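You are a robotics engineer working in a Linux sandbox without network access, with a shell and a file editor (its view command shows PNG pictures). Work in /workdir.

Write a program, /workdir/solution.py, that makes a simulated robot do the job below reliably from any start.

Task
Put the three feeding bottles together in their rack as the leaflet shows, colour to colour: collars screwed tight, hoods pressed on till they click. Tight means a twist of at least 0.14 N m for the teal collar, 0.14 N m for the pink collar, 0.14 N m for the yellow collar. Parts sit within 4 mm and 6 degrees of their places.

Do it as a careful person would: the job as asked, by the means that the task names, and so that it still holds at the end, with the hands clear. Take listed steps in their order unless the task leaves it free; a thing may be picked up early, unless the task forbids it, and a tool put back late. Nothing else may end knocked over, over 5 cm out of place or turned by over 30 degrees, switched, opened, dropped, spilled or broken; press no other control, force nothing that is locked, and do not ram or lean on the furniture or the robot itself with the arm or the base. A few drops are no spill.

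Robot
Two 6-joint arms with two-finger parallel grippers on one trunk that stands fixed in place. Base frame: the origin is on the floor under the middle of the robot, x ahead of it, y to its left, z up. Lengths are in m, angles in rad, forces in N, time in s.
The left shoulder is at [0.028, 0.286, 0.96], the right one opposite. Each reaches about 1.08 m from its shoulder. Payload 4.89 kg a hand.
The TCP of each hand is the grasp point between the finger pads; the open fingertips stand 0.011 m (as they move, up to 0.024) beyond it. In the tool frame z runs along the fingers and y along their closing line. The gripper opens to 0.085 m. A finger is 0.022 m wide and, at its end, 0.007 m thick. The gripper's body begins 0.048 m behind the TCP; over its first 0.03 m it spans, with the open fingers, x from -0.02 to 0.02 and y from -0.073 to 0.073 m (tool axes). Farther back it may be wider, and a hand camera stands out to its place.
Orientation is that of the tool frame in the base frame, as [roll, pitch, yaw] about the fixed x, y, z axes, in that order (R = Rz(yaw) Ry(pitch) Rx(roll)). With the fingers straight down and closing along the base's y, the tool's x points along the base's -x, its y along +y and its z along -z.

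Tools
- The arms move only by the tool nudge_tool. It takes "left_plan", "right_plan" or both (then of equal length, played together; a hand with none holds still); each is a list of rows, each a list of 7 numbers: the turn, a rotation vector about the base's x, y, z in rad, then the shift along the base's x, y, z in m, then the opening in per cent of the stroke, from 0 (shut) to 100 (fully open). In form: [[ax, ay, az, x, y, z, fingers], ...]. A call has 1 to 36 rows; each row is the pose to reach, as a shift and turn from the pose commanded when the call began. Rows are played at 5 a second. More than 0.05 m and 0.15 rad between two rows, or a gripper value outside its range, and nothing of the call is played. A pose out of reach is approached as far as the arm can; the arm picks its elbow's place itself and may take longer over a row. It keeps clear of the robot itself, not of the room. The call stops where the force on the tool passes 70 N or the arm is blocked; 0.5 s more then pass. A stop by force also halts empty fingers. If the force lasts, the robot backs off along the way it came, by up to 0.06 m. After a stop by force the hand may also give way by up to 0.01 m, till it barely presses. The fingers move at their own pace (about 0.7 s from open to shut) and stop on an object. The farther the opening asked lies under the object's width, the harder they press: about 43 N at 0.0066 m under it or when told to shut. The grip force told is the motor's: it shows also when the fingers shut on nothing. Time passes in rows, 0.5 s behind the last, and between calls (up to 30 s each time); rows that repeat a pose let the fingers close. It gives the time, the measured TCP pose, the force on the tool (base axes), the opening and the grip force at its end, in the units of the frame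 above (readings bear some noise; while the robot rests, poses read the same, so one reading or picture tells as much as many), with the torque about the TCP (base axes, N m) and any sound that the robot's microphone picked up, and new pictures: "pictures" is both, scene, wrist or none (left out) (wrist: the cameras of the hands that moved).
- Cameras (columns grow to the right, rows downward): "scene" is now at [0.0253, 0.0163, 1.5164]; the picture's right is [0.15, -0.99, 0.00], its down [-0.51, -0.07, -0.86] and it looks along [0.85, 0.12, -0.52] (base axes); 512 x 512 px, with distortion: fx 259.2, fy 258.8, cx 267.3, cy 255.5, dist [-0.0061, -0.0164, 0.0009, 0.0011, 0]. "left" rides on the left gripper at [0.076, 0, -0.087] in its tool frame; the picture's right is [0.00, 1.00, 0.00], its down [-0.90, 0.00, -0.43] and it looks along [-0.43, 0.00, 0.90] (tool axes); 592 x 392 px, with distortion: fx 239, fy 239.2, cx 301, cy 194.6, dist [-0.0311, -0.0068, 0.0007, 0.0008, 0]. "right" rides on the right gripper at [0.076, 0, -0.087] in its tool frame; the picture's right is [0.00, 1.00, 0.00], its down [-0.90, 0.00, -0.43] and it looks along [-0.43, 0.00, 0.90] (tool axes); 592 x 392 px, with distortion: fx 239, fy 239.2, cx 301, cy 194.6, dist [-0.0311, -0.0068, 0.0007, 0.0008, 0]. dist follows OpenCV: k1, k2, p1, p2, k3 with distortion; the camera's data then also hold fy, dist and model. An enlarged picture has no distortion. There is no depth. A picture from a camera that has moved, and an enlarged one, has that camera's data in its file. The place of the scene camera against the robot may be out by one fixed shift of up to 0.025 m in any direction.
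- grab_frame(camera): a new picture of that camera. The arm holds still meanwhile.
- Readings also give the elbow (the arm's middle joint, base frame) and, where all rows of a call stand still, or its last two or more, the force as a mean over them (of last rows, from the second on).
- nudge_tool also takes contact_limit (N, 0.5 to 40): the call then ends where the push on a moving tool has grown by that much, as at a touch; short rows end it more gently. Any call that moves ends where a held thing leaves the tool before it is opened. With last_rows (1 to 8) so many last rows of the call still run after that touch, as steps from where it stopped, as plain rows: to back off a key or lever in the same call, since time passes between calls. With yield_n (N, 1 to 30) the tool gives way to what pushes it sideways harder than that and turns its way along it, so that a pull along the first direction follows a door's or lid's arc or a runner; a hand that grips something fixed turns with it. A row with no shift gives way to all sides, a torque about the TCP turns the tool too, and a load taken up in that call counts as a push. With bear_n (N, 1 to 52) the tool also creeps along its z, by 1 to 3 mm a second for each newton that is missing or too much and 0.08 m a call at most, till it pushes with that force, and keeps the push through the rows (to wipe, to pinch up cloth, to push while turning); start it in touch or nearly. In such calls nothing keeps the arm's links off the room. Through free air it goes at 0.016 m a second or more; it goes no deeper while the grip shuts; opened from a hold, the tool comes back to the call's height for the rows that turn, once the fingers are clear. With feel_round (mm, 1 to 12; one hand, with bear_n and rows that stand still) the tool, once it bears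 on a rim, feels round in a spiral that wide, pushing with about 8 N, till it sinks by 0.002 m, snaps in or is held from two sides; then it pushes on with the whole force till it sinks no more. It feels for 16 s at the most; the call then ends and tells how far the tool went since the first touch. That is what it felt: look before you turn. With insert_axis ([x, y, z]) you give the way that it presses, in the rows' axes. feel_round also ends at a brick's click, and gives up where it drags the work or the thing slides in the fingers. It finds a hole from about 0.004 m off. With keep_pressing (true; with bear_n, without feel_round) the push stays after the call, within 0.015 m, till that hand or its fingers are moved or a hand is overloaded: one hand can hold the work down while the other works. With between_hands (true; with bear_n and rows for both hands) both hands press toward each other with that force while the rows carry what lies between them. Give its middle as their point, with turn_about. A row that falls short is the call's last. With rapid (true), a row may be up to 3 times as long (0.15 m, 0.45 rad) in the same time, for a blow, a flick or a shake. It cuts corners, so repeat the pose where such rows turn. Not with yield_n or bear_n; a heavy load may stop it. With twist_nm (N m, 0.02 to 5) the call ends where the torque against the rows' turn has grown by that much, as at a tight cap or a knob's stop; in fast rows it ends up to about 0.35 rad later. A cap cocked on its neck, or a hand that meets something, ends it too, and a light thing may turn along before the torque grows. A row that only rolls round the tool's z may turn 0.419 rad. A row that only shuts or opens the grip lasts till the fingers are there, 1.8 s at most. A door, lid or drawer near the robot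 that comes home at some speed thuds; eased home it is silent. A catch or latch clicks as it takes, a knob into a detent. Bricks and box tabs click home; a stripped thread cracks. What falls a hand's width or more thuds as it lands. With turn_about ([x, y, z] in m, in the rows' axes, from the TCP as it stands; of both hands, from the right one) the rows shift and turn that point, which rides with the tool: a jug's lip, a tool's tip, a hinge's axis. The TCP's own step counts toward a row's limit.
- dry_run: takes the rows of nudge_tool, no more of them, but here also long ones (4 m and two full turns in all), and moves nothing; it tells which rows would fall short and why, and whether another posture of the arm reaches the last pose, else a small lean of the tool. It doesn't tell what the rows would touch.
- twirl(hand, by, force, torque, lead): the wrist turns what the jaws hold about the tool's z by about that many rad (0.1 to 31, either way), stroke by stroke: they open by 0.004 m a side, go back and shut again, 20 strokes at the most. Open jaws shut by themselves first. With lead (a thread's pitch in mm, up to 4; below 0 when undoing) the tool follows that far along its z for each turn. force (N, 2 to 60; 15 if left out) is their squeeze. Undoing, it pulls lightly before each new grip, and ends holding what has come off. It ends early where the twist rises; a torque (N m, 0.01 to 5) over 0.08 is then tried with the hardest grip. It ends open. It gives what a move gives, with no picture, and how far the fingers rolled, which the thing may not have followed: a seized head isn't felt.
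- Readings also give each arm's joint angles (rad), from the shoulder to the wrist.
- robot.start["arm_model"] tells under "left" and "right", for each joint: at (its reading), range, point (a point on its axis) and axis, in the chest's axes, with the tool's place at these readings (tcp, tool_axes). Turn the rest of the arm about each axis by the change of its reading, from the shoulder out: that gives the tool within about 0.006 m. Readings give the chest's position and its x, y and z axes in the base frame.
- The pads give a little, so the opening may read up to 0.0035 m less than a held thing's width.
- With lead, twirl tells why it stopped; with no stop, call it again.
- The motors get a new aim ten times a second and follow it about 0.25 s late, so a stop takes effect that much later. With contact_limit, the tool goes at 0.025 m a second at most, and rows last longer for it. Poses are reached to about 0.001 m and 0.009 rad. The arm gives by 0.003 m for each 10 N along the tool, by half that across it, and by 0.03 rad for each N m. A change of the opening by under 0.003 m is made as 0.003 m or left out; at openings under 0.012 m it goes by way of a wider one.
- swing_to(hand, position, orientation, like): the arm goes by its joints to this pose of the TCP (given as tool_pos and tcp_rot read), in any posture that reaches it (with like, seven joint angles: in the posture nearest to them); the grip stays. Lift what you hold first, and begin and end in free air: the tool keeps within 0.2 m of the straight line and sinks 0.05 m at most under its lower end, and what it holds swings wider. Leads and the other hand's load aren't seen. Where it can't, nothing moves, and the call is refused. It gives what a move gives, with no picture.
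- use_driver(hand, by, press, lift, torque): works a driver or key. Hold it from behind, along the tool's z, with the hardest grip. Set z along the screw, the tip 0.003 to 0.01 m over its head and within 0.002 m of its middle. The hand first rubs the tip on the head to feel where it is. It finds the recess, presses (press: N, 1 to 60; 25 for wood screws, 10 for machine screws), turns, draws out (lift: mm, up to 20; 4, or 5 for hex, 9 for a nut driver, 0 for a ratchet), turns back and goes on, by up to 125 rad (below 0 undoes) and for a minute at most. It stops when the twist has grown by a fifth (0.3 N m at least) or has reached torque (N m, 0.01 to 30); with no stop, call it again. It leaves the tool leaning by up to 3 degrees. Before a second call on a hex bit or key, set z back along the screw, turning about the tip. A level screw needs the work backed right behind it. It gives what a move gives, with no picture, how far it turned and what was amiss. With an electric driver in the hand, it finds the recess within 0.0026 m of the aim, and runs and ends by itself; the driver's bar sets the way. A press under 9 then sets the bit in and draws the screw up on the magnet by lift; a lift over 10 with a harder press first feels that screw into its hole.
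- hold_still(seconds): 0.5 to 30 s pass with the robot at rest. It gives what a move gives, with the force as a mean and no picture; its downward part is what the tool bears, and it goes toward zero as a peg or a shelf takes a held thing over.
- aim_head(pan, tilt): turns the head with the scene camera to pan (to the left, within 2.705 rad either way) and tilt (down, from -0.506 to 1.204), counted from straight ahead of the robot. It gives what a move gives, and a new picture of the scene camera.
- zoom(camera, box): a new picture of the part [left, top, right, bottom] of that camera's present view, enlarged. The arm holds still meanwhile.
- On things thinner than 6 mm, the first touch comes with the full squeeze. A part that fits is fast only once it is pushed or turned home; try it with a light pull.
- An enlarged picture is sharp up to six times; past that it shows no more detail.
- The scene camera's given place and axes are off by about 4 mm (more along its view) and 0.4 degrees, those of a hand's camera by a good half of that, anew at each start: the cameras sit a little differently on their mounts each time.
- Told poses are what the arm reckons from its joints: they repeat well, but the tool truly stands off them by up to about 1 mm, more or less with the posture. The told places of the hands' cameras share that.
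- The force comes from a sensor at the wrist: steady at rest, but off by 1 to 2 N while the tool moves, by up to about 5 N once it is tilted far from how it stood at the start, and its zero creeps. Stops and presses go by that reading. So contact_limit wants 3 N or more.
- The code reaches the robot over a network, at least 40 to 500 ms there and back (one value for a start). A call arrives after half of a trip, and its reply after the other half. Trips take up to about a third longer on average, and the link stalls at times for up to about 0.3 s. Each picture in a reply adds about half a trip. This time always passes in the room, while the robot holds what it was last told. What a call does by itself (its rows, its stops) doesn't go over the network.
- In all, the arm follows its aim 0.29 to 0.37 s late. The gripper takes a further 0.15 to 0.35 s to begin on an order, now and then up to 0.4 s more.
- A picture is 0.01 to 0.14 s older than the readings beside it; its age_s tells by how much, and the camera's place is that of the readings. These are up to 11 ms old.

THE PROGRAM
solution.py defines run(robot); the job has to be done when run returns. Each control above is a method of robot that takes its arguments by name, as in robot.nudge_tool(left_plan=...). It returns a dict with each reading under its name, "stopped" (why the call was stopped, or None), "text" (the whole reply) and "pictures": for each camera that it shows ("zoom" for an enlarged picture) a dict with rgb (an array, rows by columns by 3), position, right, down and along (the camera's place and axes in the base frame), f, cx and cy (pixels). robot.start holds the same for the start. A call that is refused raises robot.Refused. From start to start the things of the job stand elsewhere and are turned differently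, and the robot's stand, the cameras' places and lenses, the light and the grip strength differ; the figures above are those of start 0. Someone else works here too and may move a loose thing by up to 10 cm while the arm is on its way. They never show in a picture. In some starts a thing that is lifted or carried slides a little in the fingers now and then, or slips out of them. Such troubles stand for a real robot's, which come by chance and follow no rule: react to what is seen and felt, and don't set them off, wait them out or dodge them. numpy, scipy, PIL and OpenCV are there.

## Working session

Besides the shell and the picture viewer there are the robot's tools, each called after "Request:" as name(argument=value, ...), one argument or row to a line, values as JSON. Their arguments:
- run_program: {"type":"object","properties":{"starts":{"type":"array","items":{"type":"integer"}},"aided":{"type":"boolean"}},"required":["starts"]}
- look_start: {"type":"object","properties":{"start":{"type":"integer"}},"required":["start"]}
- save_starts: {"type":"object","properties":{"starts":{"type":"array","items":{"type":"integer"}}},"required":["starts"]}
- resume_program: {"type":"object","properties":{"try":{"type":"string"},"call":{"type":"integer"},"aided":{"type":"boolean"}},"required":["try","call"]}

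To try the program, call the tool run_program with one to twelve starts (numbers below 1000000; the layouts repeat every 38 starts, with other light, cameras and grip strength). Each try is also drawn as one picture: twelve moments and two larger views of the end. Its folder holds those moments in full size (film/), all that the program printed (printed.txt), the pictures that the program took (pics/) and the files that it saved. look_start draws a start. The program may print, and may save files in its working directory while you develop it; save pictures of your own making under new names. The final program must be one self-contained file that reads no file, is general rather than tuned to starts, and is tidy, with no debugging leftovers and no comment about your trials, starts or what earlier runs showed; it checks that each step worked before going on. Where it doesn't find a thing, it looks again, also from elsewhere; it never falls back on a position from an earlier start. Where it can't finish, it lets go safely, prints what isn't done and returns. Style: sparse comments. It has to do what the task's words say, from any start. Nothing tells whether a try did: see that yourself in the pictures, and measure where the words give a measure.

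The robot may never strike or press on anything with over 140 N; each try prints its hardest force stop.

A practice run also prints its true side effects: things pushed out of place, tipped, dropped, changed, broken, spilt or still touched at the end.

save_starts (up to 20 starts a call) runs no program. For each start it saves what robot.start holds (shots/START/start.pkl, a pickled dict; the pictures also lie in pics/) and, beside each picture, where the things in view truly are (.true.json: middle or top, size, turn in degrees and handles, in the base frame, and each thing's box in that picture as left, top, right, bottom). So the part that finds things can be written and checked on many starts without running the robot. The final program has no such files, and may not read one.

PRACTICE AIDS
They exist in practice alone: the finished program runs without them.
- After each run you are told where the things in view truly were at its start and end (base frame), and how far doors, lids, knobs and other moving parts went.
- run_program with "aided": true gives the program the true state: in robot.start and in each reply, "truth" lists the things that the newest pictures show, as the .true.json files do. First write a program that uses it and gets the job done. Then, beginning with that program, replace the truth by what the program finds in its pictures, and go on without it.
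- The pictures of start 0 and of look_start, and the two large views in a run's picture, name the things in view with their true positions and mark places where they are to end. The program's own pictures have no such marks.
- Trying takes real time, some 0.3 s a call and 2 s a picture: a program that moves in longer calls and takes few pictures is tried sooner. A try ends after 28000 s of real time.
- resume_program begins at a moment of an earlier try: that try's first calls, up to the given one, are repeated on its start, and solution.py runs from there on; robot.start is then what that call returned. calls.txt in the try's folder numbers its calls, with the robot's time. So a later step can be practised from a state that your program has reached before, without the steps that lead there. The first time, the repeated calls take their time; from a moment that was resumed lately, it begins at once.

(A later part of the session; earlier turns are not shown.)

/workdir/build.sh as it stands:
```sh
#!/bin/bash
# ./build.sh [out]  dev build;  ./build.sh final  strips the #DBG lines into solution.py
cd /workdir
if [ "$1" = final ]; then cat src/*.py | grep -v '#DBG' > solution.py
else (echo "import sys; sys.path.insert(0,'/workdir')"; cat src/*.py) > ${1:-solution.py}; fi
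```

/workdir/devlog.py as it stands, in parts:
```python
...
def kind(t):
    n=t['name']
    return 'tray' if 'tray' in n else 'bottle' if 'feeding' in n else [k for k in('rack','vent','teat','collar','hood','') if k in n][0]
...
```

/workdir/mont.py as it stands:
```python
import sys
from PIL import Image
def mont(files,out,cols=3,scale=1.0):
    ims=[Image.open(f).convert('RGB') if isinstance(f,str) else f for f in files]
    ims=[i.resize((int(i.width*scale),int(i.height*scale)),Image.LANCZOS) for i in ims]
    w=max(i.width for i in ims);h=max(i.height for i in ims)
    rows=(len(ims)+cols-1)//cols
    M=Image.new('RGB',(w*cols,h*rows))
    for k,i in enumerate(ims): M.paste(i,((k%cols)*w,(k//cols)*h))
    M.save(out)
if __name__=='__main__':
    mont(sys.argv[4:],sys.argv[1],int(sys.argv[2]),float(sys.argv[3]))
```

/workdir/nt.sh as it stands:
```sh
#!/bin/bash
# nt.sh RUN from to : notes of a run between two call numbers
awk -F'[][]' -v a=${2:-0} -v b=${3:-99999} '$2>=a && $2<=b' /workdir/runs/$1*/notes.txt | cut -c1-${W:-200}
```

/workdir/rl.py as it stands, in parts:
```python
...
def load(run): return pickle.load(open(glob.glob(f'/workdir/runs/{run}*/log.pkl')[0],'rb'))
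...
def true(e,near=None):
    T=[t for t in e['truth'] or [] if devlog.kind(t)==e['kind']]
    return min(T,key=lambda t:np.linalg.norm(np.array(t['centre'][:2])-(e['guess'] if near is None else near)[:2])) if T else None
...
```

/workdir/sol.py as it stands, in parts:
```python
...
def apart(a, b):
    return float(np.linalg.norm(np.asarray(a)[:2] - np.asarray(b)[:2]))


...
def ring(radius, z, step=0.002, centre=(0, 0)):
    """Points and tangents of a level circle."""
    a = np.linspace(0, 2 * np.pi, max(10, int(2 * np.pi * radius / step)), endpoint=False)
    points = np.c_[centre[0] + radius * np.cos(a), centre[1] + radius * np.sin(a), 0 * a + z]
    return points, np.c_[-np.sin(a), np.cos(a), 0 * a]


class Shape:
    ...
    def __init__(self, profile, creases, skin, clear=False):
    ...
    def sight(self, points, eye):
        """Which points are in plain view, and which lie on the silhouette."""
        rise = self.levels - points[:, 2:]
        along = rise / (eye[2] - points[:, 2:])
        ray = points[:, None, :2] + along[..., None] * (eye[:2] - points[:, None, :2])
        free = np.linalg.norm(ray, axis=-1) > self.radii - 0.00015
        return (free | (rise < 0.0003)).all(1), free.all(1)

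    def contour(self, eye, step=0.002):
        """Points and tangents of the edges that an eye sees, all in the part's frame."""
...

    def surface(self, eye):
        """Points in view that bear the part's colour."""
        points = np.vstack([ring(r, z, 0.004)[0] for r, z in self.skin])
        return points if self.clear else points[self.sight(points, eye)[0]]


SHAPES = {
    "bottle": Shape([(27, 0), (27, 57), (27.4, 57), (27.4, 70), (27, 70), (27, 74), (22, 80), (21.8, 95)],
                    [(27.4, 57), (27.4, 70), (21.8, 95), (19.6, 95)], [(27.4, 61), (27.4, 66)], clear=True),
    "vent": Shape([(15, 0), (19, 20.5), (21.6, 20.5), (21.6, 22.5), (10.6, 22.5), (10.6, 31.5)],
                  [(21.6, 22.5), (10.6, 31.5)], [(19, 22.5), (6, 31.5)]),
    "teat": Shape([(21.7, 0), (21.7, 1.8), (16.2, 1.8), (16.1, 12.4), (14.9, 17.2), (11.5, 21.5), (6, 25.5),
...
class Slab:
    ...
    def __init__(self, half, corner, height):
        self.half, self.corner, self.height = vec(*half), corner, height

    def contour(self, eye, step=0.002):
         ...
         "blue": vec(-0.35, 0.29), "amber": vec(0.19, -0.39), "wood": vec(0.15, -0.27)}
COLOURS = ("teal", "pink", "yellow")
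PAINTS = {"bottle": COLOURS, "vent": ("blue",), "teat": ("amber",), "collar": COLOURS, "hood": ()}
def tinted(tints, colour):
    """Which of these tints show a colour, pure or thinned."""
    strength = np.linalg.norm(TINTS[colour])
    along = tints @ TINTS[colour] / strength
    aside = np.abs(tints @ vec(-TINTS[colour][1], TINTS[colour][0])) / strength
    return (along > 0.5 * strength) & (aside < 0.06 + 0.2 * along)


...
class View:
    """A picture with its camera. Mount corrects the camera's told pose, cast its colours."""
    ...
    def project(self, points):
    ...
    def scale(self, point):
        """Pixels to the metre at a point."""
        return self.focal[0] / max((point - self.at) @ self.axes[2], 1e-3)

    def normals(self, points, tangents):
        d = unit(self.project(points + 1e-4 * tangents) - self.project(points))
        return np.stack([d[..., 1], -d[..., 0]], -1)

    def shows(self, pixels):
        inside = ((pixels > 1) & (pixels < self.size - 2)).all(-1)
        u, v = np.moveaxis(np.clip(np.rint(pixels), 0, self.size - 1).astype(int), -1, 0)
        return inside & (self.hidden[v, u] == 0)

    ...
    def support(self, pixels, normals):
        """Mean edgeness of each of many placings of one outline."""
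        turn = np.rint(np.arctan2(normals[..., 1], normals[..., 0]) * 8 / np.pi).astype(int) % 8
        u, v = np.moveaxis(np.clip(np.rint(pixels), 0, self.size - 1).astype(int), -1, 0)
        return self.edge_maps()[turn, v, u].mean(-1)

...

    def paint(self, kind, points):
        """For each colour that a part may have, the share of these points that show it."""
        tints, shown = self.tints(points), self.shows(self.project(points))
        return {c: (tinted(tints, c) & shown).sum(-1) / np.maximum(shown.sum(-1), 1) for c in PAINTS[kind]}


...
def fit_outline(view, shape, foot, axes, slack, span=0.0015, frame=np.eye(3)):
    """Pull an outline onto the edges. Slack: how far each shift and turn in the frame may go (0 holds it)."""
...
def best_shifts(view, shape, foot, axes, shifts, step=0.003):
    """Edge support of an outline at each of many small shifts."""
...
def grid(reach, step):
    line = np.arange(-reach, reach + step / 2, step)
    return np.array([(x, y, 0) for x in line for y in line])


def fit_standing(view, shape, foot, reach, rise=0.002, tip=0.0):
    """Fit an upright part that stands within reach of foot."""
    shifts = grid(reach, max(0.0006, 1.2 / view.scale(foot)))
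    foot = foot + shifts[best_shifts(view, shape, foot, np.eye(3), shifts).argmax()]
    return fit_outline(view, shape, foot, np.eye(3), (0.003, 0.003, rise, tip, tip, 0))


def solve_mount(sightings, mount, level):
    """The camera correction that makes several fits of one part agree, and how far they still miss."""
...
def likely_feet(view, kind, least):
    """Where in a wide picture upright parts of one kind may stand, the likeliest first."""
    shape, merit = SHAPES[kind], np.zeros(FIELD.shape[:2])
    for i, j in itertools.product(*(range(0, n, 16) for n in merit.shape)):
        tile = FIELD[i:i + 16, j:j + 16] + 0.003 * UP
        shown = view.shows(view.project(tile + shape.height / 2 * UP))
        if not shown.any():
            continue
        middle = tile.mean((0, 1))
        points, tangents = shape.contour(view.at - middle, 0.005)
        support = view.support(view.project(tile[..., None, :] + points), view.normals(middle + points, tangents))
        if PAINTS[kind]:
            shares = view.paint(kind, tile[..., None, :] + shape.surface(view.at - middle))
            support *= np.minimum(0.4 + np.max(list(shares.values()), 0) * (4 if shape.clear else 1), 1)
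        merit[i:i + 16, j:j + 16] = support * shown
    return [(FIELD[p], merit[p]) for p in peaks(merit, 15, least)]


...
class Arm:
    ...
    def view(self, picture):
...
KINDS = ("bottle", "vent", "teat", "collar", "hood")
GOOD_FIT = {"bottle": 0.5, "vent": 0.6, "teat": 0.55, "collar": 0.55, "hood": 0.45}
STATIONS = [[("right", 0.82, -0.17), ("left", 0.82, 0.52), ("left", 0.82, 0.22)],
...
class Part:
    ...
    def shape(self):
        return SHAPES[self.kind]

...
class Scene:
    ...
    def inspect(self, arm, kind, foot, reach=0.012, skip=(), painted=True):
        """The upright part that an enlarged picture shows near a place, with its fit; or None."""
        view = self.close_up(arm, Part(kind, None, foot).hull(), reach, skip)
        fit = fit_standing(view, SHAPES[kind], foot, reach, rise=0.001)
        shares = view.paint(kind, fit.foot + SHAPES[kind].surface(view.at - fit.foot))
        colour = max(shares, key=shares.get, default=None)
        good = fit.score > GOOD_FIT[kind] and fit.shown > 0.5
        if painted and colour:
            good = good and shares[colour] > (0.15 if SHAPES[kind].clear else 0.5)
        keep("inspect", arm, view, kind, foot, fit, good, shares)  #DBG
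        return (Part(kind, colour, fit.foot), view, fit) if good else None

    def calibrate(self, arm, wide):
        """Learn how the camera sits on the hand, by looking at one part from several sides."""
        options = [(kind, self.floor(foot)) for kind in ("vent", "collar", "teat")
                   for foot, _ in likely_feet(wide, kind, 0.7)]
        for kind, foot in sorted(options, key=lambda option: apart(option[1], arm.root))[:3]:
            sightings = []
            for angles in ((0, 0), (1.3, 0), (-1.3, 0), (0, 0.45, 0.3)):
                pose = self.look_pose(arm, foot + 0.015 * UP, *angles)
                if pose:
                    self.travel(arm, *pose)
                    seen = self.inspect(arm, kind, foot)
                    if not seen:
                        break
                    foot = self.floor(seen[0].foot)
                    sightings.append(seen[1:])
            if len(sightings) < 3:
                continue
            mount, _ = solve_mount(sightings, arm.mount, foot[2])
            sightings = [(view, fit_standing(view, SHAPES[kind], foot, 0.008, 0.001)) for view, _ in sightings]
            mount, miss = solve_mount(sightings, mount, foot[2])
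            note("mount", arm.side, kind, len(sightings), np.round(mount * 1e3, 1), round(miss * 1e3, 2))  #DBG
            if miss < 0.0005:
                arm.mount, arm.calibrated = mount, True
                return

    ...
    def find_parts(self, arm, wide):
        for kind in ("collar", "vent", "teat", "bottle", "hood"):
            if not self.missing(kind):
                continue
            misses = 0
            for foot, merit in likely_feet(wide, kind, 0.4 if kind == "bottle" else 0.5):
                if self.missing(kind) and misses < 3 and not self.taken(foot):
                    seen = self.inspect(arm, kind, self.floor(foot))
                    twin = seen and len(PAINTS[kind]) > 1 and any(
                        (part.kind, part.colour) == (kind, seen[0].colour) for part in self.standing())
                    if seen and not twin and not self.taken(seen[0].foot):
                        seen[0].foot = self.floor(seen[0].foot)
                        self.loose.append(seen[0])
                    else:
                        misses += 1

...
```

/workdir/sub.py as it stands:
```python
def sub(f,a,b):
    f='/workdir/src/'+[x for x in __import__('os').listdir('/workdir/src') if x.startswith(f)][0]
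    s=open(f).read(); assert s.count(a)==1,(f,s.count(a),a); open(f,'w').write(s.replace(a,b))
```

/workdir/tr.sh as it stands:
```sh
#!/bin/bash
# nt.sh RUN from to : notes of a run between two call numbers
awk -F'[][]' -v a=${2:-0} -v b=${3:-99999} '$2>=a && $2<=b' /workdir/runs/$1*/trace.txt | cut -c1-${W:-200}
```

```bash
cd /workdir && python3 - <<'EOF'
from sub import sub
sub('c_','''    middle = points.mean(0)
    moves = view.project(middle + shifts) - view.project(middle)
    return view.support(view.project(points) + moves[:, None], view.normals(points, tangents @ axes.T))
''','''    return view.support(view.project(points + shifts[:, None]), view.normals(points, tangents @ axes.T))
''')
sub('c_','''    points, tangents = shape.contour((view.at - foot) @ axes, step)
''','''    points, tangents = shape.contour(np.linalg.solve(axes, view.at - foot), step)
''')
sub('c_','''def fit_standing(view, shape, foot, reach, rise=0.002, tip=0.0):
    """Fit an upright part that stands within reach of foot."""
    shifts = grid(reach, max(0.0006, 1.2 / view.scale(foot)))
    foot = foot + shifts[best_shifts(view, shape, foot, np.eye(3), shifts).argmax()]
    return fit_outline(view, shape, foot, np.eye(3), (0.003, 0.003, rise, tip, tip, 0))
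''','''def fit_standing(view, shape, foot, reach, depth=0.0):
    """Fit an upright part that stands within reach of foot, and within depth of its level."""
    ray = (view.at - foot) / (view.at - foot)[2]
    shifts = grid(reach, max(0.0006, 1.2 / view.scale(foot)))
    shifts = np.vstack([shifts + z * ray for z in np.arange(-depth, depth + 0.001, 0.002)])
    foot = foot + shifts[best_shifts(view, shape, foot, np.eye(3), shifts).argmax()]
    return fit_outline(view, shape, foot, np.eye(3), (0.003, 0.003, 0.001 + depth / 4, 0, 0, 0))
''')
sub('b_','''    def __init__(self, profile, creases, skin, clear=False):
        self.profile = np.array(profile) / 1000
        self.creases = np.array(creases) / 1000
        self.skin = np.array(skin) / 1000
        self.clear = clear
''','''    def __init__(self, profile, creases, skin, mouth=0.0):
        self.profile = np.array(profile) / 1000
        self.creases = np.array(creases) / 1000
        self.skin = np.array(skin) / 1000
        self.mouth = mouth / 1000
''')
sub('b_','''        return (free | (rise < 0.0003)).all(1), free.all(1)
''','''        through = np.linalg.norm(ray[:, -1], axis=-1) < self.mouth
        return (free | (rise < 0.0003)).all(1) | through, free.all(1)
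''')
sub('b_','''eye)[0] | self.clear''','''eye)[0]''')
sub('b_','''        return points if self.clear else points[self.sight(points, eye)[0]]''','''        return points[self.sight(points, eye)[0]]''')
sub('b_','''[(27.4, 61), (27.4, 66)], clear=True)''','''[(27.4, 61), (27.4, 66)], 19)''')
sub('b_','''[(12, 42)], clear=True)''','''[(12, 42)], np.inf)''')
sub('b_','''skin are (radius, height) pairs in mm."""''','''skin are (radius, height) pairs in mm; one can see in by its mouth."""''')
EOF
./build.sh sol.py; python3 - <<'EOF'
from rl import *
for run in('019_start3','019_start5','017'):
    L=[e for e in load(run) if e['side']=='left' and e['tag']=='inspect' and not e['mount'].any()][-4:]
    S=[]
    for e in L:
        v=view(e); f=fit_standing(v,shape(e),e['guess'],.012,.01); S.append((v,f)); print(run,e['call'],(f.foot*1e3).round(1),round(f.score,2),round(e['fit'][2],2))
    m,miss=solve_mount(S,np.zeros(6),.744); print((m*1e3).round(1),miss*1e3)
    foot=np.r_[S[0][1].foot[:2],.744]
    S=[(v,fit_standing(v,shape(e),foot,.008)) for v,_ in S]; m,miss=solve_mount(S,m,.744); print((m*1e3).round(1),miss*1e3,[round(f.score,2) for _,f in S],true(e)['centre'],S[0][1].foot)
EOF
```

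```text
019_start3 35 [777.4 548.2 739.3] 0.96 0.7
019_start3 37 [776.3 546.8 739.3] 0.96 0.71
019_start3 39 [778.8 548.  739.1] 0.97 0.71
019_start3 41 [779.3 548.9 738.9] 0.92 0.68
[-0.6  1.6 -3.9  2.4  2.9  1.7] 0.14902714481419477
[-0.6  1.6 -3.8  2.5  2.8  1.7] 0.14449952904728813 [0.96, 0.96, 0.97, 0.92] [0.778, 0.547, 0.76] [0.77797913 0.54689245 0.74366525]
019_start5 27 [713.7 547.4 745.3] 0.97 0.97
019_start5 29 [712.8 549.4 745. ] 0.97 0.97
019_start5 31 [712.1 546.  744.8] 0.98 0.98
019_start5 33 [713.3 547.3 745.4] 0.93 0.93
[ 0.6 -1.8  0.2 -0.2 -0.8 -0.1] 0.06542382387940711
[ 0.6 -1.8  0.2 -0.2 -0.8 -0.1] 0.06496278556408834 [0.97, 0.97, 0.98, 0.93] [0.712, 0.548, 0.76] [0.7120123  0.54782962 0.74428651]
017 28 [700.9 604.9 739.6] 0.98 0.73
017 30 [702.5 608.8 739.4] 0.98 0.7
017 32 [696.4 604.8 739.6] 0.98 0.71
017 34 [703.2 604.6 739.7] 0.94 0.76
[ 1.9  0.7 -4.3  0.7 -6.8 -1.9] 0.17733123709268087
[ 1.9  0.6 -4.2  0.7 -6.9 -2.1] 0.1707766961801382 [0.98, 0.98, 0.98, 0.93] [0.699, 0.607, 0.76] [0.69883399 0.60803466 0.74386811]
```

```bash
cd /workdir && cat > we.py <<'EOF'
"""rank of true parts among the wide-picture candidates"""
import sys,json,glob
from rl import *
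def wides(run):
    L=load(run); d=glob.glob(f'/workdir/runs/{run}*')[0]
    T={}
    for e in L:
        if e['call']<50:
            for t in e['truth'] or []: T.setdefault((t['name'],round(t['centre'][0],2),round(t['centre'][1],2)),t)
    for side in('left','right'):
        es=[e for e in L if e['side']==side and e['mount'].any()]
        if not es: continue
        n=0
        for j in sorted(glob.glob(f'{d}/pics/0??_{side}.json'))[2:4]:
            p=json.load(open(j)); p=p.get('camera',p); p['rgb']=np.array(Image.open(j[:-4]+'png').convert('RGB'))
            yield j[-14:-5],View(p,(np.array(p['position']),np.array([p[k] for k in('right','down','along')])),es[0]['mount'],es[0]['cast']),list(T.values())
if __name__=='__main__':
  for run in sys.argv[2:]:
    for name,v,T in wides(run):
        out=[]
        for k in sys.argv[1].split(','):
            c=likely_feet(v,k,.2)[:7]
            out.append(k+': '+' '.join((f'*{m:.2f}' if any(devlog.kind(t)==k and apart(t['centre'],f)<.014 for t in T) else f'{m:.2f}') for f,m in c))
        print(run,name,' | '.join(out))
EOF
python3 -c "
import json;print(json.load(open('runs/019_start3/pics/030_left.json')).keys())"; python3 we.py bottle 019_start3 019_start4 019_start5 019_start6 018
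```

```text
dict_keys(['position', 'right', 'down', 'along', 'f', 'cx', 'cy', 'fy', 'dist', 'model', 'age_s'])Traceback (most recent call last):
  File "/workdir/we.py", line 22, in <module>
    c=likely_feet(v,k,.2)[:7]
      ~~~~~~~~~~~^^^^^^^^
  File "/workdir/sol.py", line 403, in likely_feet
    support *= np.minimum(0.4 + np.max(list(shares.values()), 0) * (4 if shape.clear else 1), 1)
                                                                         ^^^^^^^^^^^
AttributeError: 'Shape' object has no attribute 'clear'
```

```bash
cd /workdir && python3 - <<'EOF'
from sub import sub
sub('b_','''    def surface(self, eye):
        """Points in view that bear the part's colour."""
        points = np.vstack([ring(r, z, 0.004)[0] for r, z in self.skin])
        return points[self.sight(points, eye)[0]]
''','''    def surface(self, eye, rings):
        """The points of some (radius, height) rings that are in view."""
        points = np.vstack([ring(r, z, 0.004)[0] for r, z in rings])
        return points[self.sight(points, eye)[0]]
''')
sub('b_','''COLOURS = (''','''BESIDE_BAND = [(0.027, 0.04), (0.025, 0.078)]
COLOURS = (''')
sub('c_','''    def paint(self, kind, points):
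        """For each colour that a part may have, the share of these points that show it."""
        tints, shown = self.tints(points), self.shows(self.project(points))
        return {c: (tinted(tints, c) & shown).sum(-1) / np.maximum(shown.sum(-1), 1) for c in PAINTS[kind]}
''','''    def paint(self, kind, feet, axes=np.eye(3)):
        """For each colour that a part may have, how well it shows if the part is at these feet."""
        def shares(rings):
            points = feet[..., None, :] + SHAPES[kind].surface(eye, rings) @ axes.T
            tints, shown = self.tints(points), self.shows(self.project(points))
            return np.array([(tinted(tints, c) & shown).sum(-1) for c in PAINTS[kind]]) / np.maximum(shown.sum(-1), 1)

        if not PAINTS[kind]:
            return {}
        eye = (self.at - feet.reshape(-1, 3).mean(0)) @ axes
        return dict(zip(PAINTS[kind], shares(SHAPES[kind].skin) - (shares(BESIDE_BAND) if kind == "bottle" else 0)))
''')
sub('d_','''            shares = view.paint(kind, tile[..., None, :] + shape.surface(view.at - middle))
            support *= np.minimum(0.4 + np.max(list(shares.values()), 0) * (4 if shape.clear else 1), 1)
''','''            support *= np.clip(0.4 + np.max(list(view.paint(kind, tile).values()), 0), 0.4, 1)
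''')
sub('f_','''        fit = fit_standing(view, SHAPES[kind], foot, reach, rise=0.001)
        shares = view.paint(kind, fit.foot + SHAPES[kind].surface(view.at - fit.foot))
''','''        fit = fit_standing(view, SHAPES[kind], foot, reach, 0 if arm.calibrated else 0.01)
        shares = view.paint(kind, fit.foot)
''')
sub('f_','''shares[colour] > (0.15 if SHAPES[kind].clear else 0.5)''','''shares[colour] > 0.4''')
sub('f_','''fit_standing(view, SHAPES[kind], foot, 0.008, 0.001))''','''fit_standing(view, SHAPES[kind], foot, 0.008, 0.002))''')
EOF
./build.sh sol.py; python3 we.py bottle 019_start3 019_start4 019_start5 019_start6 018
cat > ie.py <<'EOF'
"""refit logged inspections of one kind"""
import sys
from rl import *
k=sys.argv[1]
for run in sys.argv[2:]:
    T,F=[],[]
    for e in load(run):
        if e['tag']=='inspect' and e['kind']==k and e['mount'].any() and e['call']<260 and len(T)+len(F)<40:
            if run=='019_start3' and e['side']=='left': e['mount']=np.array([-0.6,1.6,-3.8,2.5,2.8,1.7])/1e3
            v=view(e); f=fit_standing(v,shape(e),e['guess'],.012); sh=v.paint(k,f.foot); t=true(e)
            ok=t and apart(t['centre'],f.foot)<.01
            (T if ok else F).append(f"{f.score:.2f}/{max(sh.values(),default=0):.2f}"+(f"/{apart(t['centre'],f.foot)*1e3:.0f}" if ok else ''))
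    print(run,'TRUE',*T,'\n   FALSE',*F)
EOF
python3 ie.py bottle 019_start3 019_start4 019_start5 019_start6 018
```

```text
019_start3 /053_left bottle: 0.37 *0.29 0.27 *0.27 0.26 0.26 *0.25
019_start3 /063_left bottle: *0.58 *0.48 *0.46 0.35 0.35 0.32 0.31
019_start3 016_right bottle: 0.44 0.42 0.32 0.29 0.26 0.25 0.23
019_start3 072_right bottle: 0.35 0.33 0.33 0.25 0.24 0.23 0.22
019_start4 /046_left bottle: *0.52 *0.49 *0.38 0.32 0.26 0.26 0.25
019_start4 /057_left bottle: *0.63 *0.59 *0.55 0.36 0.33 0.29 0.29
019_start4 017_right bottle: 0.47 0.42 0.32 0.26 0.23 0.23 0.22
019_start3 TRUE 0.65/0.89/0 0.45/0.52/1 0.57/1.00/5 0.62/0.57/1 0.37/0.85/1 0.76/0.55/0 0.53/0.42/0 0.66/0.89/0 0.59/1.00/4 0.64/0.59/1 0.67/0.52/1 0.46/0.83/2 0.78/0.61/0 
   FALSE 0.24/0.00 0.22/0.14 0.18/0.05 0.29/0.01 0.41/0.00 0.34/0.00 0.36/0.00 0.23/0.21 0.20/0.05 0.19/0.06 0.33/0.05 0.29/0.00 0.22/0.00 0.18/0.00 0.24/0.00 0.22/0.14 0.22/0.05 0.33/0.07 0.29/0.00 0.40/0.00 0.34/0.00 0.29/0.00 0.25/0.22 0.19/0.08 0.18/0.05 0.35/0.00 0.28/0.00
019_start4 TRUE 0.74/0.55/1 0.76/0.75/0 0.73/0.48/1 0.75/0.45/0 
   FALSE 0.37/0.04
019_start5 TRUE 0.86/0.62/1 0.83/0.50/0 0.69/0.52/2 0.84/0.44/1 0.86/0.62/1 0.80/0.45/0 0.65/0.55/1 0.83/0.48/1 0.82/0.60/1 0.82/0.44/1 0.87/0.00/1 0.84/0.52/1 0.82/0.00/1 
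   FALSE 0.28/0.00 0.24/0.13 0.31/0.00 0.37/0.06 0.24/0.00 0.29/0.00 0.20/0.00 0.30/0.00
019_start6 TRUE 0.85/0.66/1 0.71/0.53/1 0.63/0.51/1 0.84/0.39/1 0.79/0.70/2 
   FALSE 0.34/0.04 0.25/0.00 0.17/0.47 0.28/0.04
018 TRUE 0.88/0.64/0 0.75/0.58/0 0.69/0.54/3 0.87/0.42/1 0.77/0.58/1 0.87/0.62/1 0.60/0.63/2 0.87/0.39/0 0.82/0.70/1 0.84/0.53/1 0.93/0.00/1 0.90/0.07/0 0.87/0.00/1 
   FALSE 0.30/0.00 0.28/0.00 0.21/0.21 0.21/0.00 0.25/0.01 0.37/0.00 0.23/0.00 0.20/0.21 0.20/0.00 0.33/0.02Traceback (most recent call last):
  File "/workdir/we.py", line 22, in <module>
    c=likely_feet(v,k,.2)[:7]
      ~~~~~~~~~~~^^^^^^^^
  File "/workdir/sol.py", line 410, in likely_feet
    support *= np.clip(0.4 + np.max(list(view.paint(kind, tile).values()), 0), 0.4, 1)
                                         ~~~~~~~~~~^^^^^^^^^^^^
  File "/workdir/sol.py", line 294, in paint
    return dict(zip(PAINTS[kind], shares(SHAPES[kind].skin) - (shares(BESIDE_BAND) if kind == "bottle" else 0)))
                                  ~~~~~~^^^^^^^^^^^^^^^^^^^
  File "/workdir/sol.py", line 288, in shares
    tints, shown = self.tints(points), self.shows(self.project(points))
                   ~~~~~~~~~~^^^^^^^^
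  File "/workdir/sol.py", line 281, in tints
    log = self.sample(self.log, self.project(points))
  File "/workdir/sol.py", line 241, in sample
    grid = np.asarray(pixels, np.float32).reshape(-1, pixels.shape[-2], 2)
ValueError: cannot reshape array of size 0 into shape (0,2)
```

```bash
cd /workdir && python3 - <<'EOF'
from sub import sub
sub('b_','''        """The points of some (radius, height) rings that are in view."""
        points = np.vstack([ring(r, z, 0.004)[0] for r, z in rings])
        return points[self.sight(points, eye)[0]]
''','''        """The points of some (radius, height) rings, and which are in view."""
        points = np.vstack([ring(r, z, 0.005)[0] for r, z in rings])
        return points, self.sight(points, eye)[0]
''')
sub('c_','''            points = feet[..., None, :] + SHAPES[kind].surface(eye, rings) @ axes.T
            tints, shown = self.tints(points), self.shows(self.project(points))
''','''            points, seen = SHAPES[kind].surface(eye, rings)
            points = feet[..., None, :] + points @ axes.T
            tints, shown = self.tints(points), seen & self.shows(self.project(points))
''')
sub('f_','shares[colour] > 0.4','shares[colour] > (0.3 if kind == "bottle" else 0.5)')
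sub('f_','GOOD_FIT = {"bottle": 0.5,','GOOD_FIT = {"bottle": 0.36,')
sub('f_','0.4 if kind == "bottle" else 0.5):','0.24 if kind == "bottle" else 0.4):')
sub('f_','misses < 3 and','misses < 4 and')
EOF
./build.sh sol.py; ./build.sh; python3 we.py bottle,vent,teat,collar,hood 019_start3 019_start5 019_start6 | sed 's/ 0\.[23][0-9]//g'
```

```text
019_start3 /053_left bottle: *0.29 *0.27 | vent: *0.90 *0.88 *0.86 | teat: *0.64 0.56 0.53 0.51 0.49 0.48 0.46 | collar: *0.66 0.52 0.48 0.47 0.44 0.43 | hood: 0.77 0.74 0.74 0.66 0.64 0.64 0.61
019_start3 /063_left bottle: *0.59 *0.47 *0.46 | vent: *0.80 *0.74 *0.60 | teat: *0.83 *0.80 *0.65 0.57 0.52 0.50 0.46 | collar: *0.90 *0.89 *0.88 | hood: 0.76 0.74 0.72 0.71 0.67 0.65 0.63
019_start3 016_right bottle: 0.43 0.42 | vent: | teat: *0.89 *0.85 0.81 *0.72 0.51 0.51 0.50 | collar: *0.89 *0.89 *0.89 | hood: 0.85 0.80 *0.74 0.69 0.67 *0.66 *0.63
019_start3 072_right bottle: | vent: | teat: *0.86 *0.81 *0.66 0.59 0.53 0.51 0.50 | collar: *0.90 *0.88 *0.87 | hood: 0.68 0.66 0.65 *0.64 *0.63 0.60 *0.58
019_start5 /044_left bottle: *0.40 *0.37 *0.27 | vent: *0.90 *0.88 *0.86 | teat: 0.59 0.56 0.54 0.52 0.50 0.50 0.49 | collar: *0.64 0.50 0.49 0.45 0.44 0.43 | hood: 0.80 0.78 0.76 0.73 0.66 0.64 *0.61
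019_start5 /057_left bottle: *0.68 *0.56 *0.54 | vent: *0.82 *0.80 *0.69 | teat: *0.88 *0.83 *0.81 0.58 0.49 0.49 0.48 | collar: *0.89 *0.88 *0.87 0.40 | hood: 0.80 0.79 0.74 0.68 *0.67 0.67 *0.67
019_start5 017_right bottle: 0.42 0.42 | vent: | teat: *0.87 *0.84 *0.83 0.79 0.51 0.51 0.50 | collar: *0.91 *0.91 *0.90 | hood: 0.86 0.81 *0.75 0.70 *0.69 *0.69 0.60
019_start5 072_right bottle: 0.41 0.41 | vent: | teat: *0.88 *0.86 *0.84 0.79 0.53 0.52 0.52 | collar: *0.91 *0.91 *0.89 | hood: 0.85 0.84 *0.72 *0.70 0.69 *0.69 0.63
019_start6 /044_left bottle: *0.40 *0.33 *0.28 | vent: *0.89 *0.89 *0.84 | teat: *0.65 0.58 0.53 0.51 0.50 0.49 0.48 | collar: *0.85 0.50 | hood: 0.79 0.74 0.73 0.72 0.70 0.69 0.57
019_start6 /055_left bottle: *0.63 *0.55 *0.38 | vent: *0.79 *0.77 *0.75 | teat: *0.85 *0.83 *0.82 0.62 0.54 0.51 0.50 | collar: *0.90 *0.89 *0.88 0.40 | hood: 0.83 0.83 0.71 0.69 *0.67 0.66 0.65
019_start6 016_right bottle: 0.50 0.47 | vent: | teat: *0.88 *0.82 *0.82 0.64 0.53 0.53 0.52 | collar: *0.91 *0.90 *0.89 | hood: 0.84 0.80 0.76 *0.74 *0.72 0.71 *0.68
```

Request:
resume_program(
  try="019_start5",
  call=205,
  aided=true,
)

```text
start 5: the program ran to its end; ended at 482 s after 51 calls; force stops 0; side effects: none; picture: runs/021_start5/film.png
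truly, at the start (base frame, m): bottle rack middle [0.806, 0.268, 0.754], turned 62.0 degrees; teal feeding bottle middle [0.821, 0.542, 0.791], turned 3.0 degrees; air vent middle [0.783, 0.657, 0.76], turned -21.0 degrees; bottle teat middle [0.692, 0.048, 0.764], turned -137.0 degrees; pink feeding bottle middle [0.855, 0.47, 0.791], turned -90.0 degrees; air vent middle [0.712, 0.548, 0.76], turned 68.0 degrees; bottle teat middle [0.695, -0.057, 0.764], turned -99.0 degrees; yellow feeding bottle middle [0.855, 0.64, 0.791], turned -90.0 degrees; air vent middle [0.735, 0.47, 0.76], turned -90.0 degrees; bottle teat middle [0.71, -0.14, 0.764], turned -90.0 degrees; teal collar middle [0.79, -0.14, 0.755], turned -90.0 degrees; bottle hood middle [0.87, 0.03, 0.767], turned -90.0 degrees; pink collar middle [0.79, 0.03, 0.755], turned -90.0 degrees; bottle hood middle [0.87, -0.055, 0.767], turned -90.0 degrees; yellow collar middle [0.79, -0.055, 0.755], turned -90.0 degrees; bottle hood middle [0.86, -0.158, 0.767], turned 90.0 degrees
truly, at the end (base frame, m): bottle rack middle [0.806, 0.268, 0.754], turned 62.0 degrees; teal feeding bottle middle [0.767, 0.193, 0.793], turned 33.0 degrees; air vent middle [0.845, 0.344, 0.837], turned -45.0 degrees; bottle teat middle [0.768, 0.192, 0.863], turned -127.0 degrees; pink feeding bottle middle [0.806, 0.268, 0.793], turned -75.0 degrees; air vent middle [0.768, 0.193, 0.837], turned 35.0 degrees; bottle teat middle [0.805, 0.269, 0.863], turned -74.0 degrees; yellow feeding bottle middle [0.846, 0.344, 0.793], turned -96.0 degrees; air vent middle [0.806, 0.269, 0.837], turned -106.0 degrees; bottle teat middle [0.845, 0.344, 0.863], turned -55.0 degrees; teal collar middle [0.767, 0.193, 0.844], turned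 53.0 degrees; bottle hood middle [0.87, 0.03, 0.767], turned -90.0 degrees; pink collar middle [0.79, 0.03, 0.755], turned -90.0 degrees; bottle hood middle [0.87, -0.055, 0.767], turned -90.0 degrees; yellow collar middle [0.79, -0.055, 0.755], turned -90.0 degrees; bottle hood middle [0.86, -0.158, 0.767], turned 90.0 degrees
teal collar: the fingers missed the collar's ledge
END calls 256 clock 481.0
```

```bash
cd /workdir && ./tr.sh 021 209 256 | cut -c1-170; ./nt.sh 021 209 222
```

```text
[209] nudge l 6 d= -0.5 -0.3 -106.9 r=0.00 o=45.4 | p= 709.8 -140.6 816.4 y=2.43 F= 0.3 -0.8 0.6 T=0.03 w=45.2 g=0  
[210] nudge l 15 d= -0.0 0.1 -44.9 r=0.00 o=45.4 cont=4.0 | p= 709.9 -140.6 771.1 y=2.43 F= 0.0 -0.7 0.6 T=0.01 w=45.2 g=0  
[211] nudge l 2 d= 0.0 0.0 0.0 r=0.00 o=30.0 | p= 709.9 -140.6 771.5 y=2.43 F= 0.1 -0.5 0.3 T=0.01 w=30.7 g=0 (left hand): the held thing left the tool;  
[212] nudge l 8 d= 0.0 0.0 156.8 r=0.00 o=30.0 | p= 709.8 -140.5 929.1 y=2.43 F= 0.3 -0.6 0.1 T=0.00 w=30.7 g=1  
[213] nudge l 19 d= 179.6 479.4 48.4 r=0.62 o=30.0 | p= 889.3 339.3 976.8 y=3.05 F= 0.4 -1.1 0.6 T=0.00 w=30.7 g=1  
[216] nudge l 4 d= -44.5 4.1 -48.5 r=-0.00 o=30.0 | p= 844.5 343.4 928.4 y=3.04 F= 0.2 -0.7 1.2 T=0.01 w=30.7 g=1  
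[217] nudge l 3 d= 0.3 -0.0 -41.4 r=0.01 o=30.0 | p= 845.2 342.6 886.4 y=3.04 F= 0.4 -0.2 0.5 T=0.02 w=30.7 g=2  
[218] nudge l 6 d= -0.4 0.8 -16.4 r=0.00 o=30.0 cont=4.0 | p= 845.1 343.9 870.7 y=3.04 F= 0.7 0.0 0.9 T=0.00 w=30.7 g=1  
[219] nudge l 2 d= 0.0 0.0 0.0 r=0.00 o=45.4 | p= 845.1 343.9 870.7 y=3.04 F= 0.5 -0.3 0.8 T=0.00 w=45.5 g=0  
[220] nudge l 3 d= 0.0 0.0 52.3 r=0.00 o=45.4 | p= 844.8 343.9 923.1 y=3.04 F= 0.5 -0.5 0.2 T=-0.02 w=45.5 g=0  
[221] nudge l 18 d= -61.0 -478.1 1.3 r=-0.55 o=85.0 | p= 783.4 -134.2 923.8 y=2.49 F= 0.6 0.3 0.4 T=0.00 w=85.3 g=0  
[223] nudge l 4 d= 4.5 -4.1 -5.0 r=-0.27 o=68.0 | p= 788.4 -138.4 918.8 y=2.23 F= 0.1 -0.2 0.2 T=0.01 w=68.5 g=0  
[224] nudge l 7 d= -0.5 0.1 -120.1 r=-0.00 o=68.0 | p= 787.7 -138.4 799.0 y=2.23 F= 0.6 -0.4 0.4 T=0.01 w=68.5 g=0  
[225] nudge l 11 d= 0.2 0.1 -31.8 r=0.00 o=68.0 cont=4.0 | p= 787.8 -137.9 767.2 y=2.23 F= 0.3 -0.2 0.7 T=0.00 w=68.5 g=0  
[226] nudge l 2 d= 0.0 0.0 0.0 r=0.00 o=50.0 | p= 787.8 -137.8 767.3 y=2.23 F= 0.3 -0.3 0.8 T=0.00 w=54.5 g=20  
[227] nudge l 8 d= 0.0 0.0 156.8 r=0.00 o=50.0 | p= 788.1 -138.3 924.4 y=2.23 F= 0.2 -0.4 -0.1 T=0.00 w=54.5 g=20  
[228] nudge l 12 d= 20.0 316.8 79.0 r=0.60 o=50.0 | p= 807.9 179.3 1003.3 y=2.83 F= 0.1 -0.4 0.5 T=0.00 w=54.5 g=21  
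[231] nudge l 5 d= -45.3 13.9 -79.3 r=0.00 o=50.0 | p= 762.4 192.8 923.8 y=2.83 F= 0.6 -0.7 0.4 T=0.01 w=54.5 g=20  
[232] nudge l 1 d= 0.2 0.4 -15.6 r=0.00 o=50.0 | p= 762.5 192.5 907.9 y=2.83 F= 0.1 -0.6 1.2 T=0.02 w=54.5 g=20  
[233] nudge l 17 d= 0.1 0.7 -50.7 r=0.00 o=50.0 cont=4.0 | p= 763.1 193.7 858.2 y=2.83 F= 0.7 0.0 2.2 T=0.02 w=54.5 g=20  
[234] nudge l 2 d= 0.0 0.0 0.0 r=0.00 o=68.0 | p= 763.0 193.6 856.8 y=2.83 F= 0.8 0.2 0.6 T=0.01 w=68.5 g=0  
[235] nudge l 4 d= 0.0 0.0 62.3 r=0.00 o=68.0 | p= 763.2 193.8 919.9 y=2.83 F= 0.7 -0.5 0.2 T=-0.02 w=68.5 g=0  
[236] nudge l 4 d= 44.8 -14.7 67.1 r=-0.00 o=85.0 | p= 807.4 178.8 986.2 y=2.82 F= 0.3 -0.4 0.6 T=0.02 w=85.3 g=0  
[238] nudge l 13 d= -41.5 14.3 -66.8 r=1.42 o=62.0 | p= 766.5 193.4 920.0 y=-2.04 F= 0.5 -0.7 1.1 T=0.00 w=62.5 g=0  
[239] nudge l 2 d= -0.6 -0.3 -25.0 r=-0.00 o=62.0 | p= 765.5 193.2 895.0 y=-2.04 F= 0.6 -0.3 0.6 T=0.01 w=62.5 g=0  
[240] nudge l 7 d= 0.4 -0.1 -21.0 r=-0.00 o=62.0 | p= 766.2 192.4 873.8 y=-2.04 F= 0.3 -0.4 1.3 T=0.02 w=62.5 g=0  
[241] nudge l 2 d= 0.0 0.0 0.0 r=0.00 o=40.0 | p= 766.1 192.4 874.0 y=-2.04 F= -0.2 -0.2 1.2 T=0.02 w=48.8 g=42  
[242] nudge l 5 d= 0.0 0.0 0.0 r=0.00 o=40.0 bear=18 keep=True | p= 766.7 192.5 873.7 y=-2.04 F= -2.1 0.0 16.3 T=0.01 w=48.8 g=42  
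[243] nudge l 11 d= 0.0 0.0 0.0 r=-2.20 o=40.0 bear=18 twis=0.3 | p= 766.8 192.9 872.8 y=2.04 F= -1.1 0.3 18.3 T=0.02 w=48.8 g=42  
[244] nudge l 2 d= 0.0 0.0 0.0 r=0.00 o=62.0 | p= 766.9 193.3 871.8 y=2.04 F= -0.3 -0.4 1.0 T=0.00 w=62.5 g=0  
[245] nudge l 9 d= -1.0 -0.2 3.7 r=2.20 o=62.0 | p= 765.7 192.7 867.7 y=-2.04 F= 0.5 -0.3 1.0 T=-0.02 w=62.5 g=0  
[246] nudge l 2 d= 0.0 0.0 0.0 r=0.00 o=40.0 | p= 765.5 192.1 870.1 y=-2.04 F= 0.9 -0.7 4.8 T=-0.01 w=48.5 g=42  
[247] nudge l 5 d= 0.0 0.0 0.0 r=0.00 o=40.0 bear=18 keep=True | p= 765.7 192.2 869.9 y=-2.04 F= 0.0 -0.2 16.1 T=0.01 w=48.5 g=42  
[248] nudge l 11 d= 0.0 0.0 0.0 r=-2.20 o=40.0 bear=18 twis=0.3 | p= 766.3 192.6 868.7 y=2.05 F= -1.1 1.3 18.2 T=0.04 w=48.5 g=42  
[249] nudge l 2 d= 0.0 0.0 0.0 r=0.00 o=62.0 | p= 766.3 192.5 867.9 y=2.05 F= 0.3 -0.7 0.7 T=0.01 w=62.5 g=0  
[250] nudge l 9 d= -0.4 0.6 3.5 r=2.20 o=62.0 | p= 764.9 193.3 863.1 y=-2.04 F= 0.6 -0.3 0.7 T=-0.01 w=62.5 g=0  
[251] nudge l 2 d= 0.0 0.0 0.0 r=0.00 o=40.0 | p= 764.9 193.3 863.4 y=-2.04 F= 0.2 -0.4 1.3 T=0.00 w=54.0 g=43  
[252] nudge l 2 d= 0.0 0.0 0.0 r=0.00 o=62.0 | p= 764.9 193.2 863.4 y=-2.04 F= 0.3 -0.4 0.5 T=-0.01 w=62.0 g=0  
[253] nudge l 3 d= 0.0 0.0 56.2 r=0.00 o=62.0 | p= 764.8 193.3 919.9 y=-2.04 F= 0.7 -0.1 1.0 T=0.01 w=62.0 g=0  
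[254] nudge l 10 d= -244.8 246.7 130.1 r=-1.10 o=62.0 | p= 519.7 439.9 1050.1 y=3.14 F= 0.0 -1.0 0.9 T=0.00 w=62.0 g=0  
[255] nudge r 15 d= 299.8 269.8 -0.5 r=0.00 o=85.0 | p= 819.6 -169.8 1049.6 y=-3.14 F= 0.6 -0.3 -0.1 T=0.01 w=85.3 g=0  
[211] stop stopped in row 2 (left hand): the held thing left the tool; the commanded pose is now the measured one L p=709.9 -140.6 771.5 F=0.1 -0.5 0.3 Tz=0.01 w=30.7 g=0
[211] grip teat gap 10 tilt 0.0 L p=709.9 -140.6 771.5 F=0.1 -0.5 0.3 Tz=0.01 w=30.7 g=0
[214] inspect L vent ok [844.9 343.4 820.8] s0.97 v1.00 lean0 b1.00 err -0.1 -0.6 0.3 t0
[215] held L teat ok [889.2 339.4 949.3] s0.74 v0.66 lean0  err 0.3 -0.7 0.3 t0
[218] lower teat short -0.3 L p=845.1 343.9 870.7 F=0.7 0.0 0.9 Tz=0.00 w=30.7 g=1
[222] inspect L collar ok [ 789.1 -139.9  744.8] s0.93 v1.00 lean0 t1.00 err -0.9 0.1 0.8 t0
```

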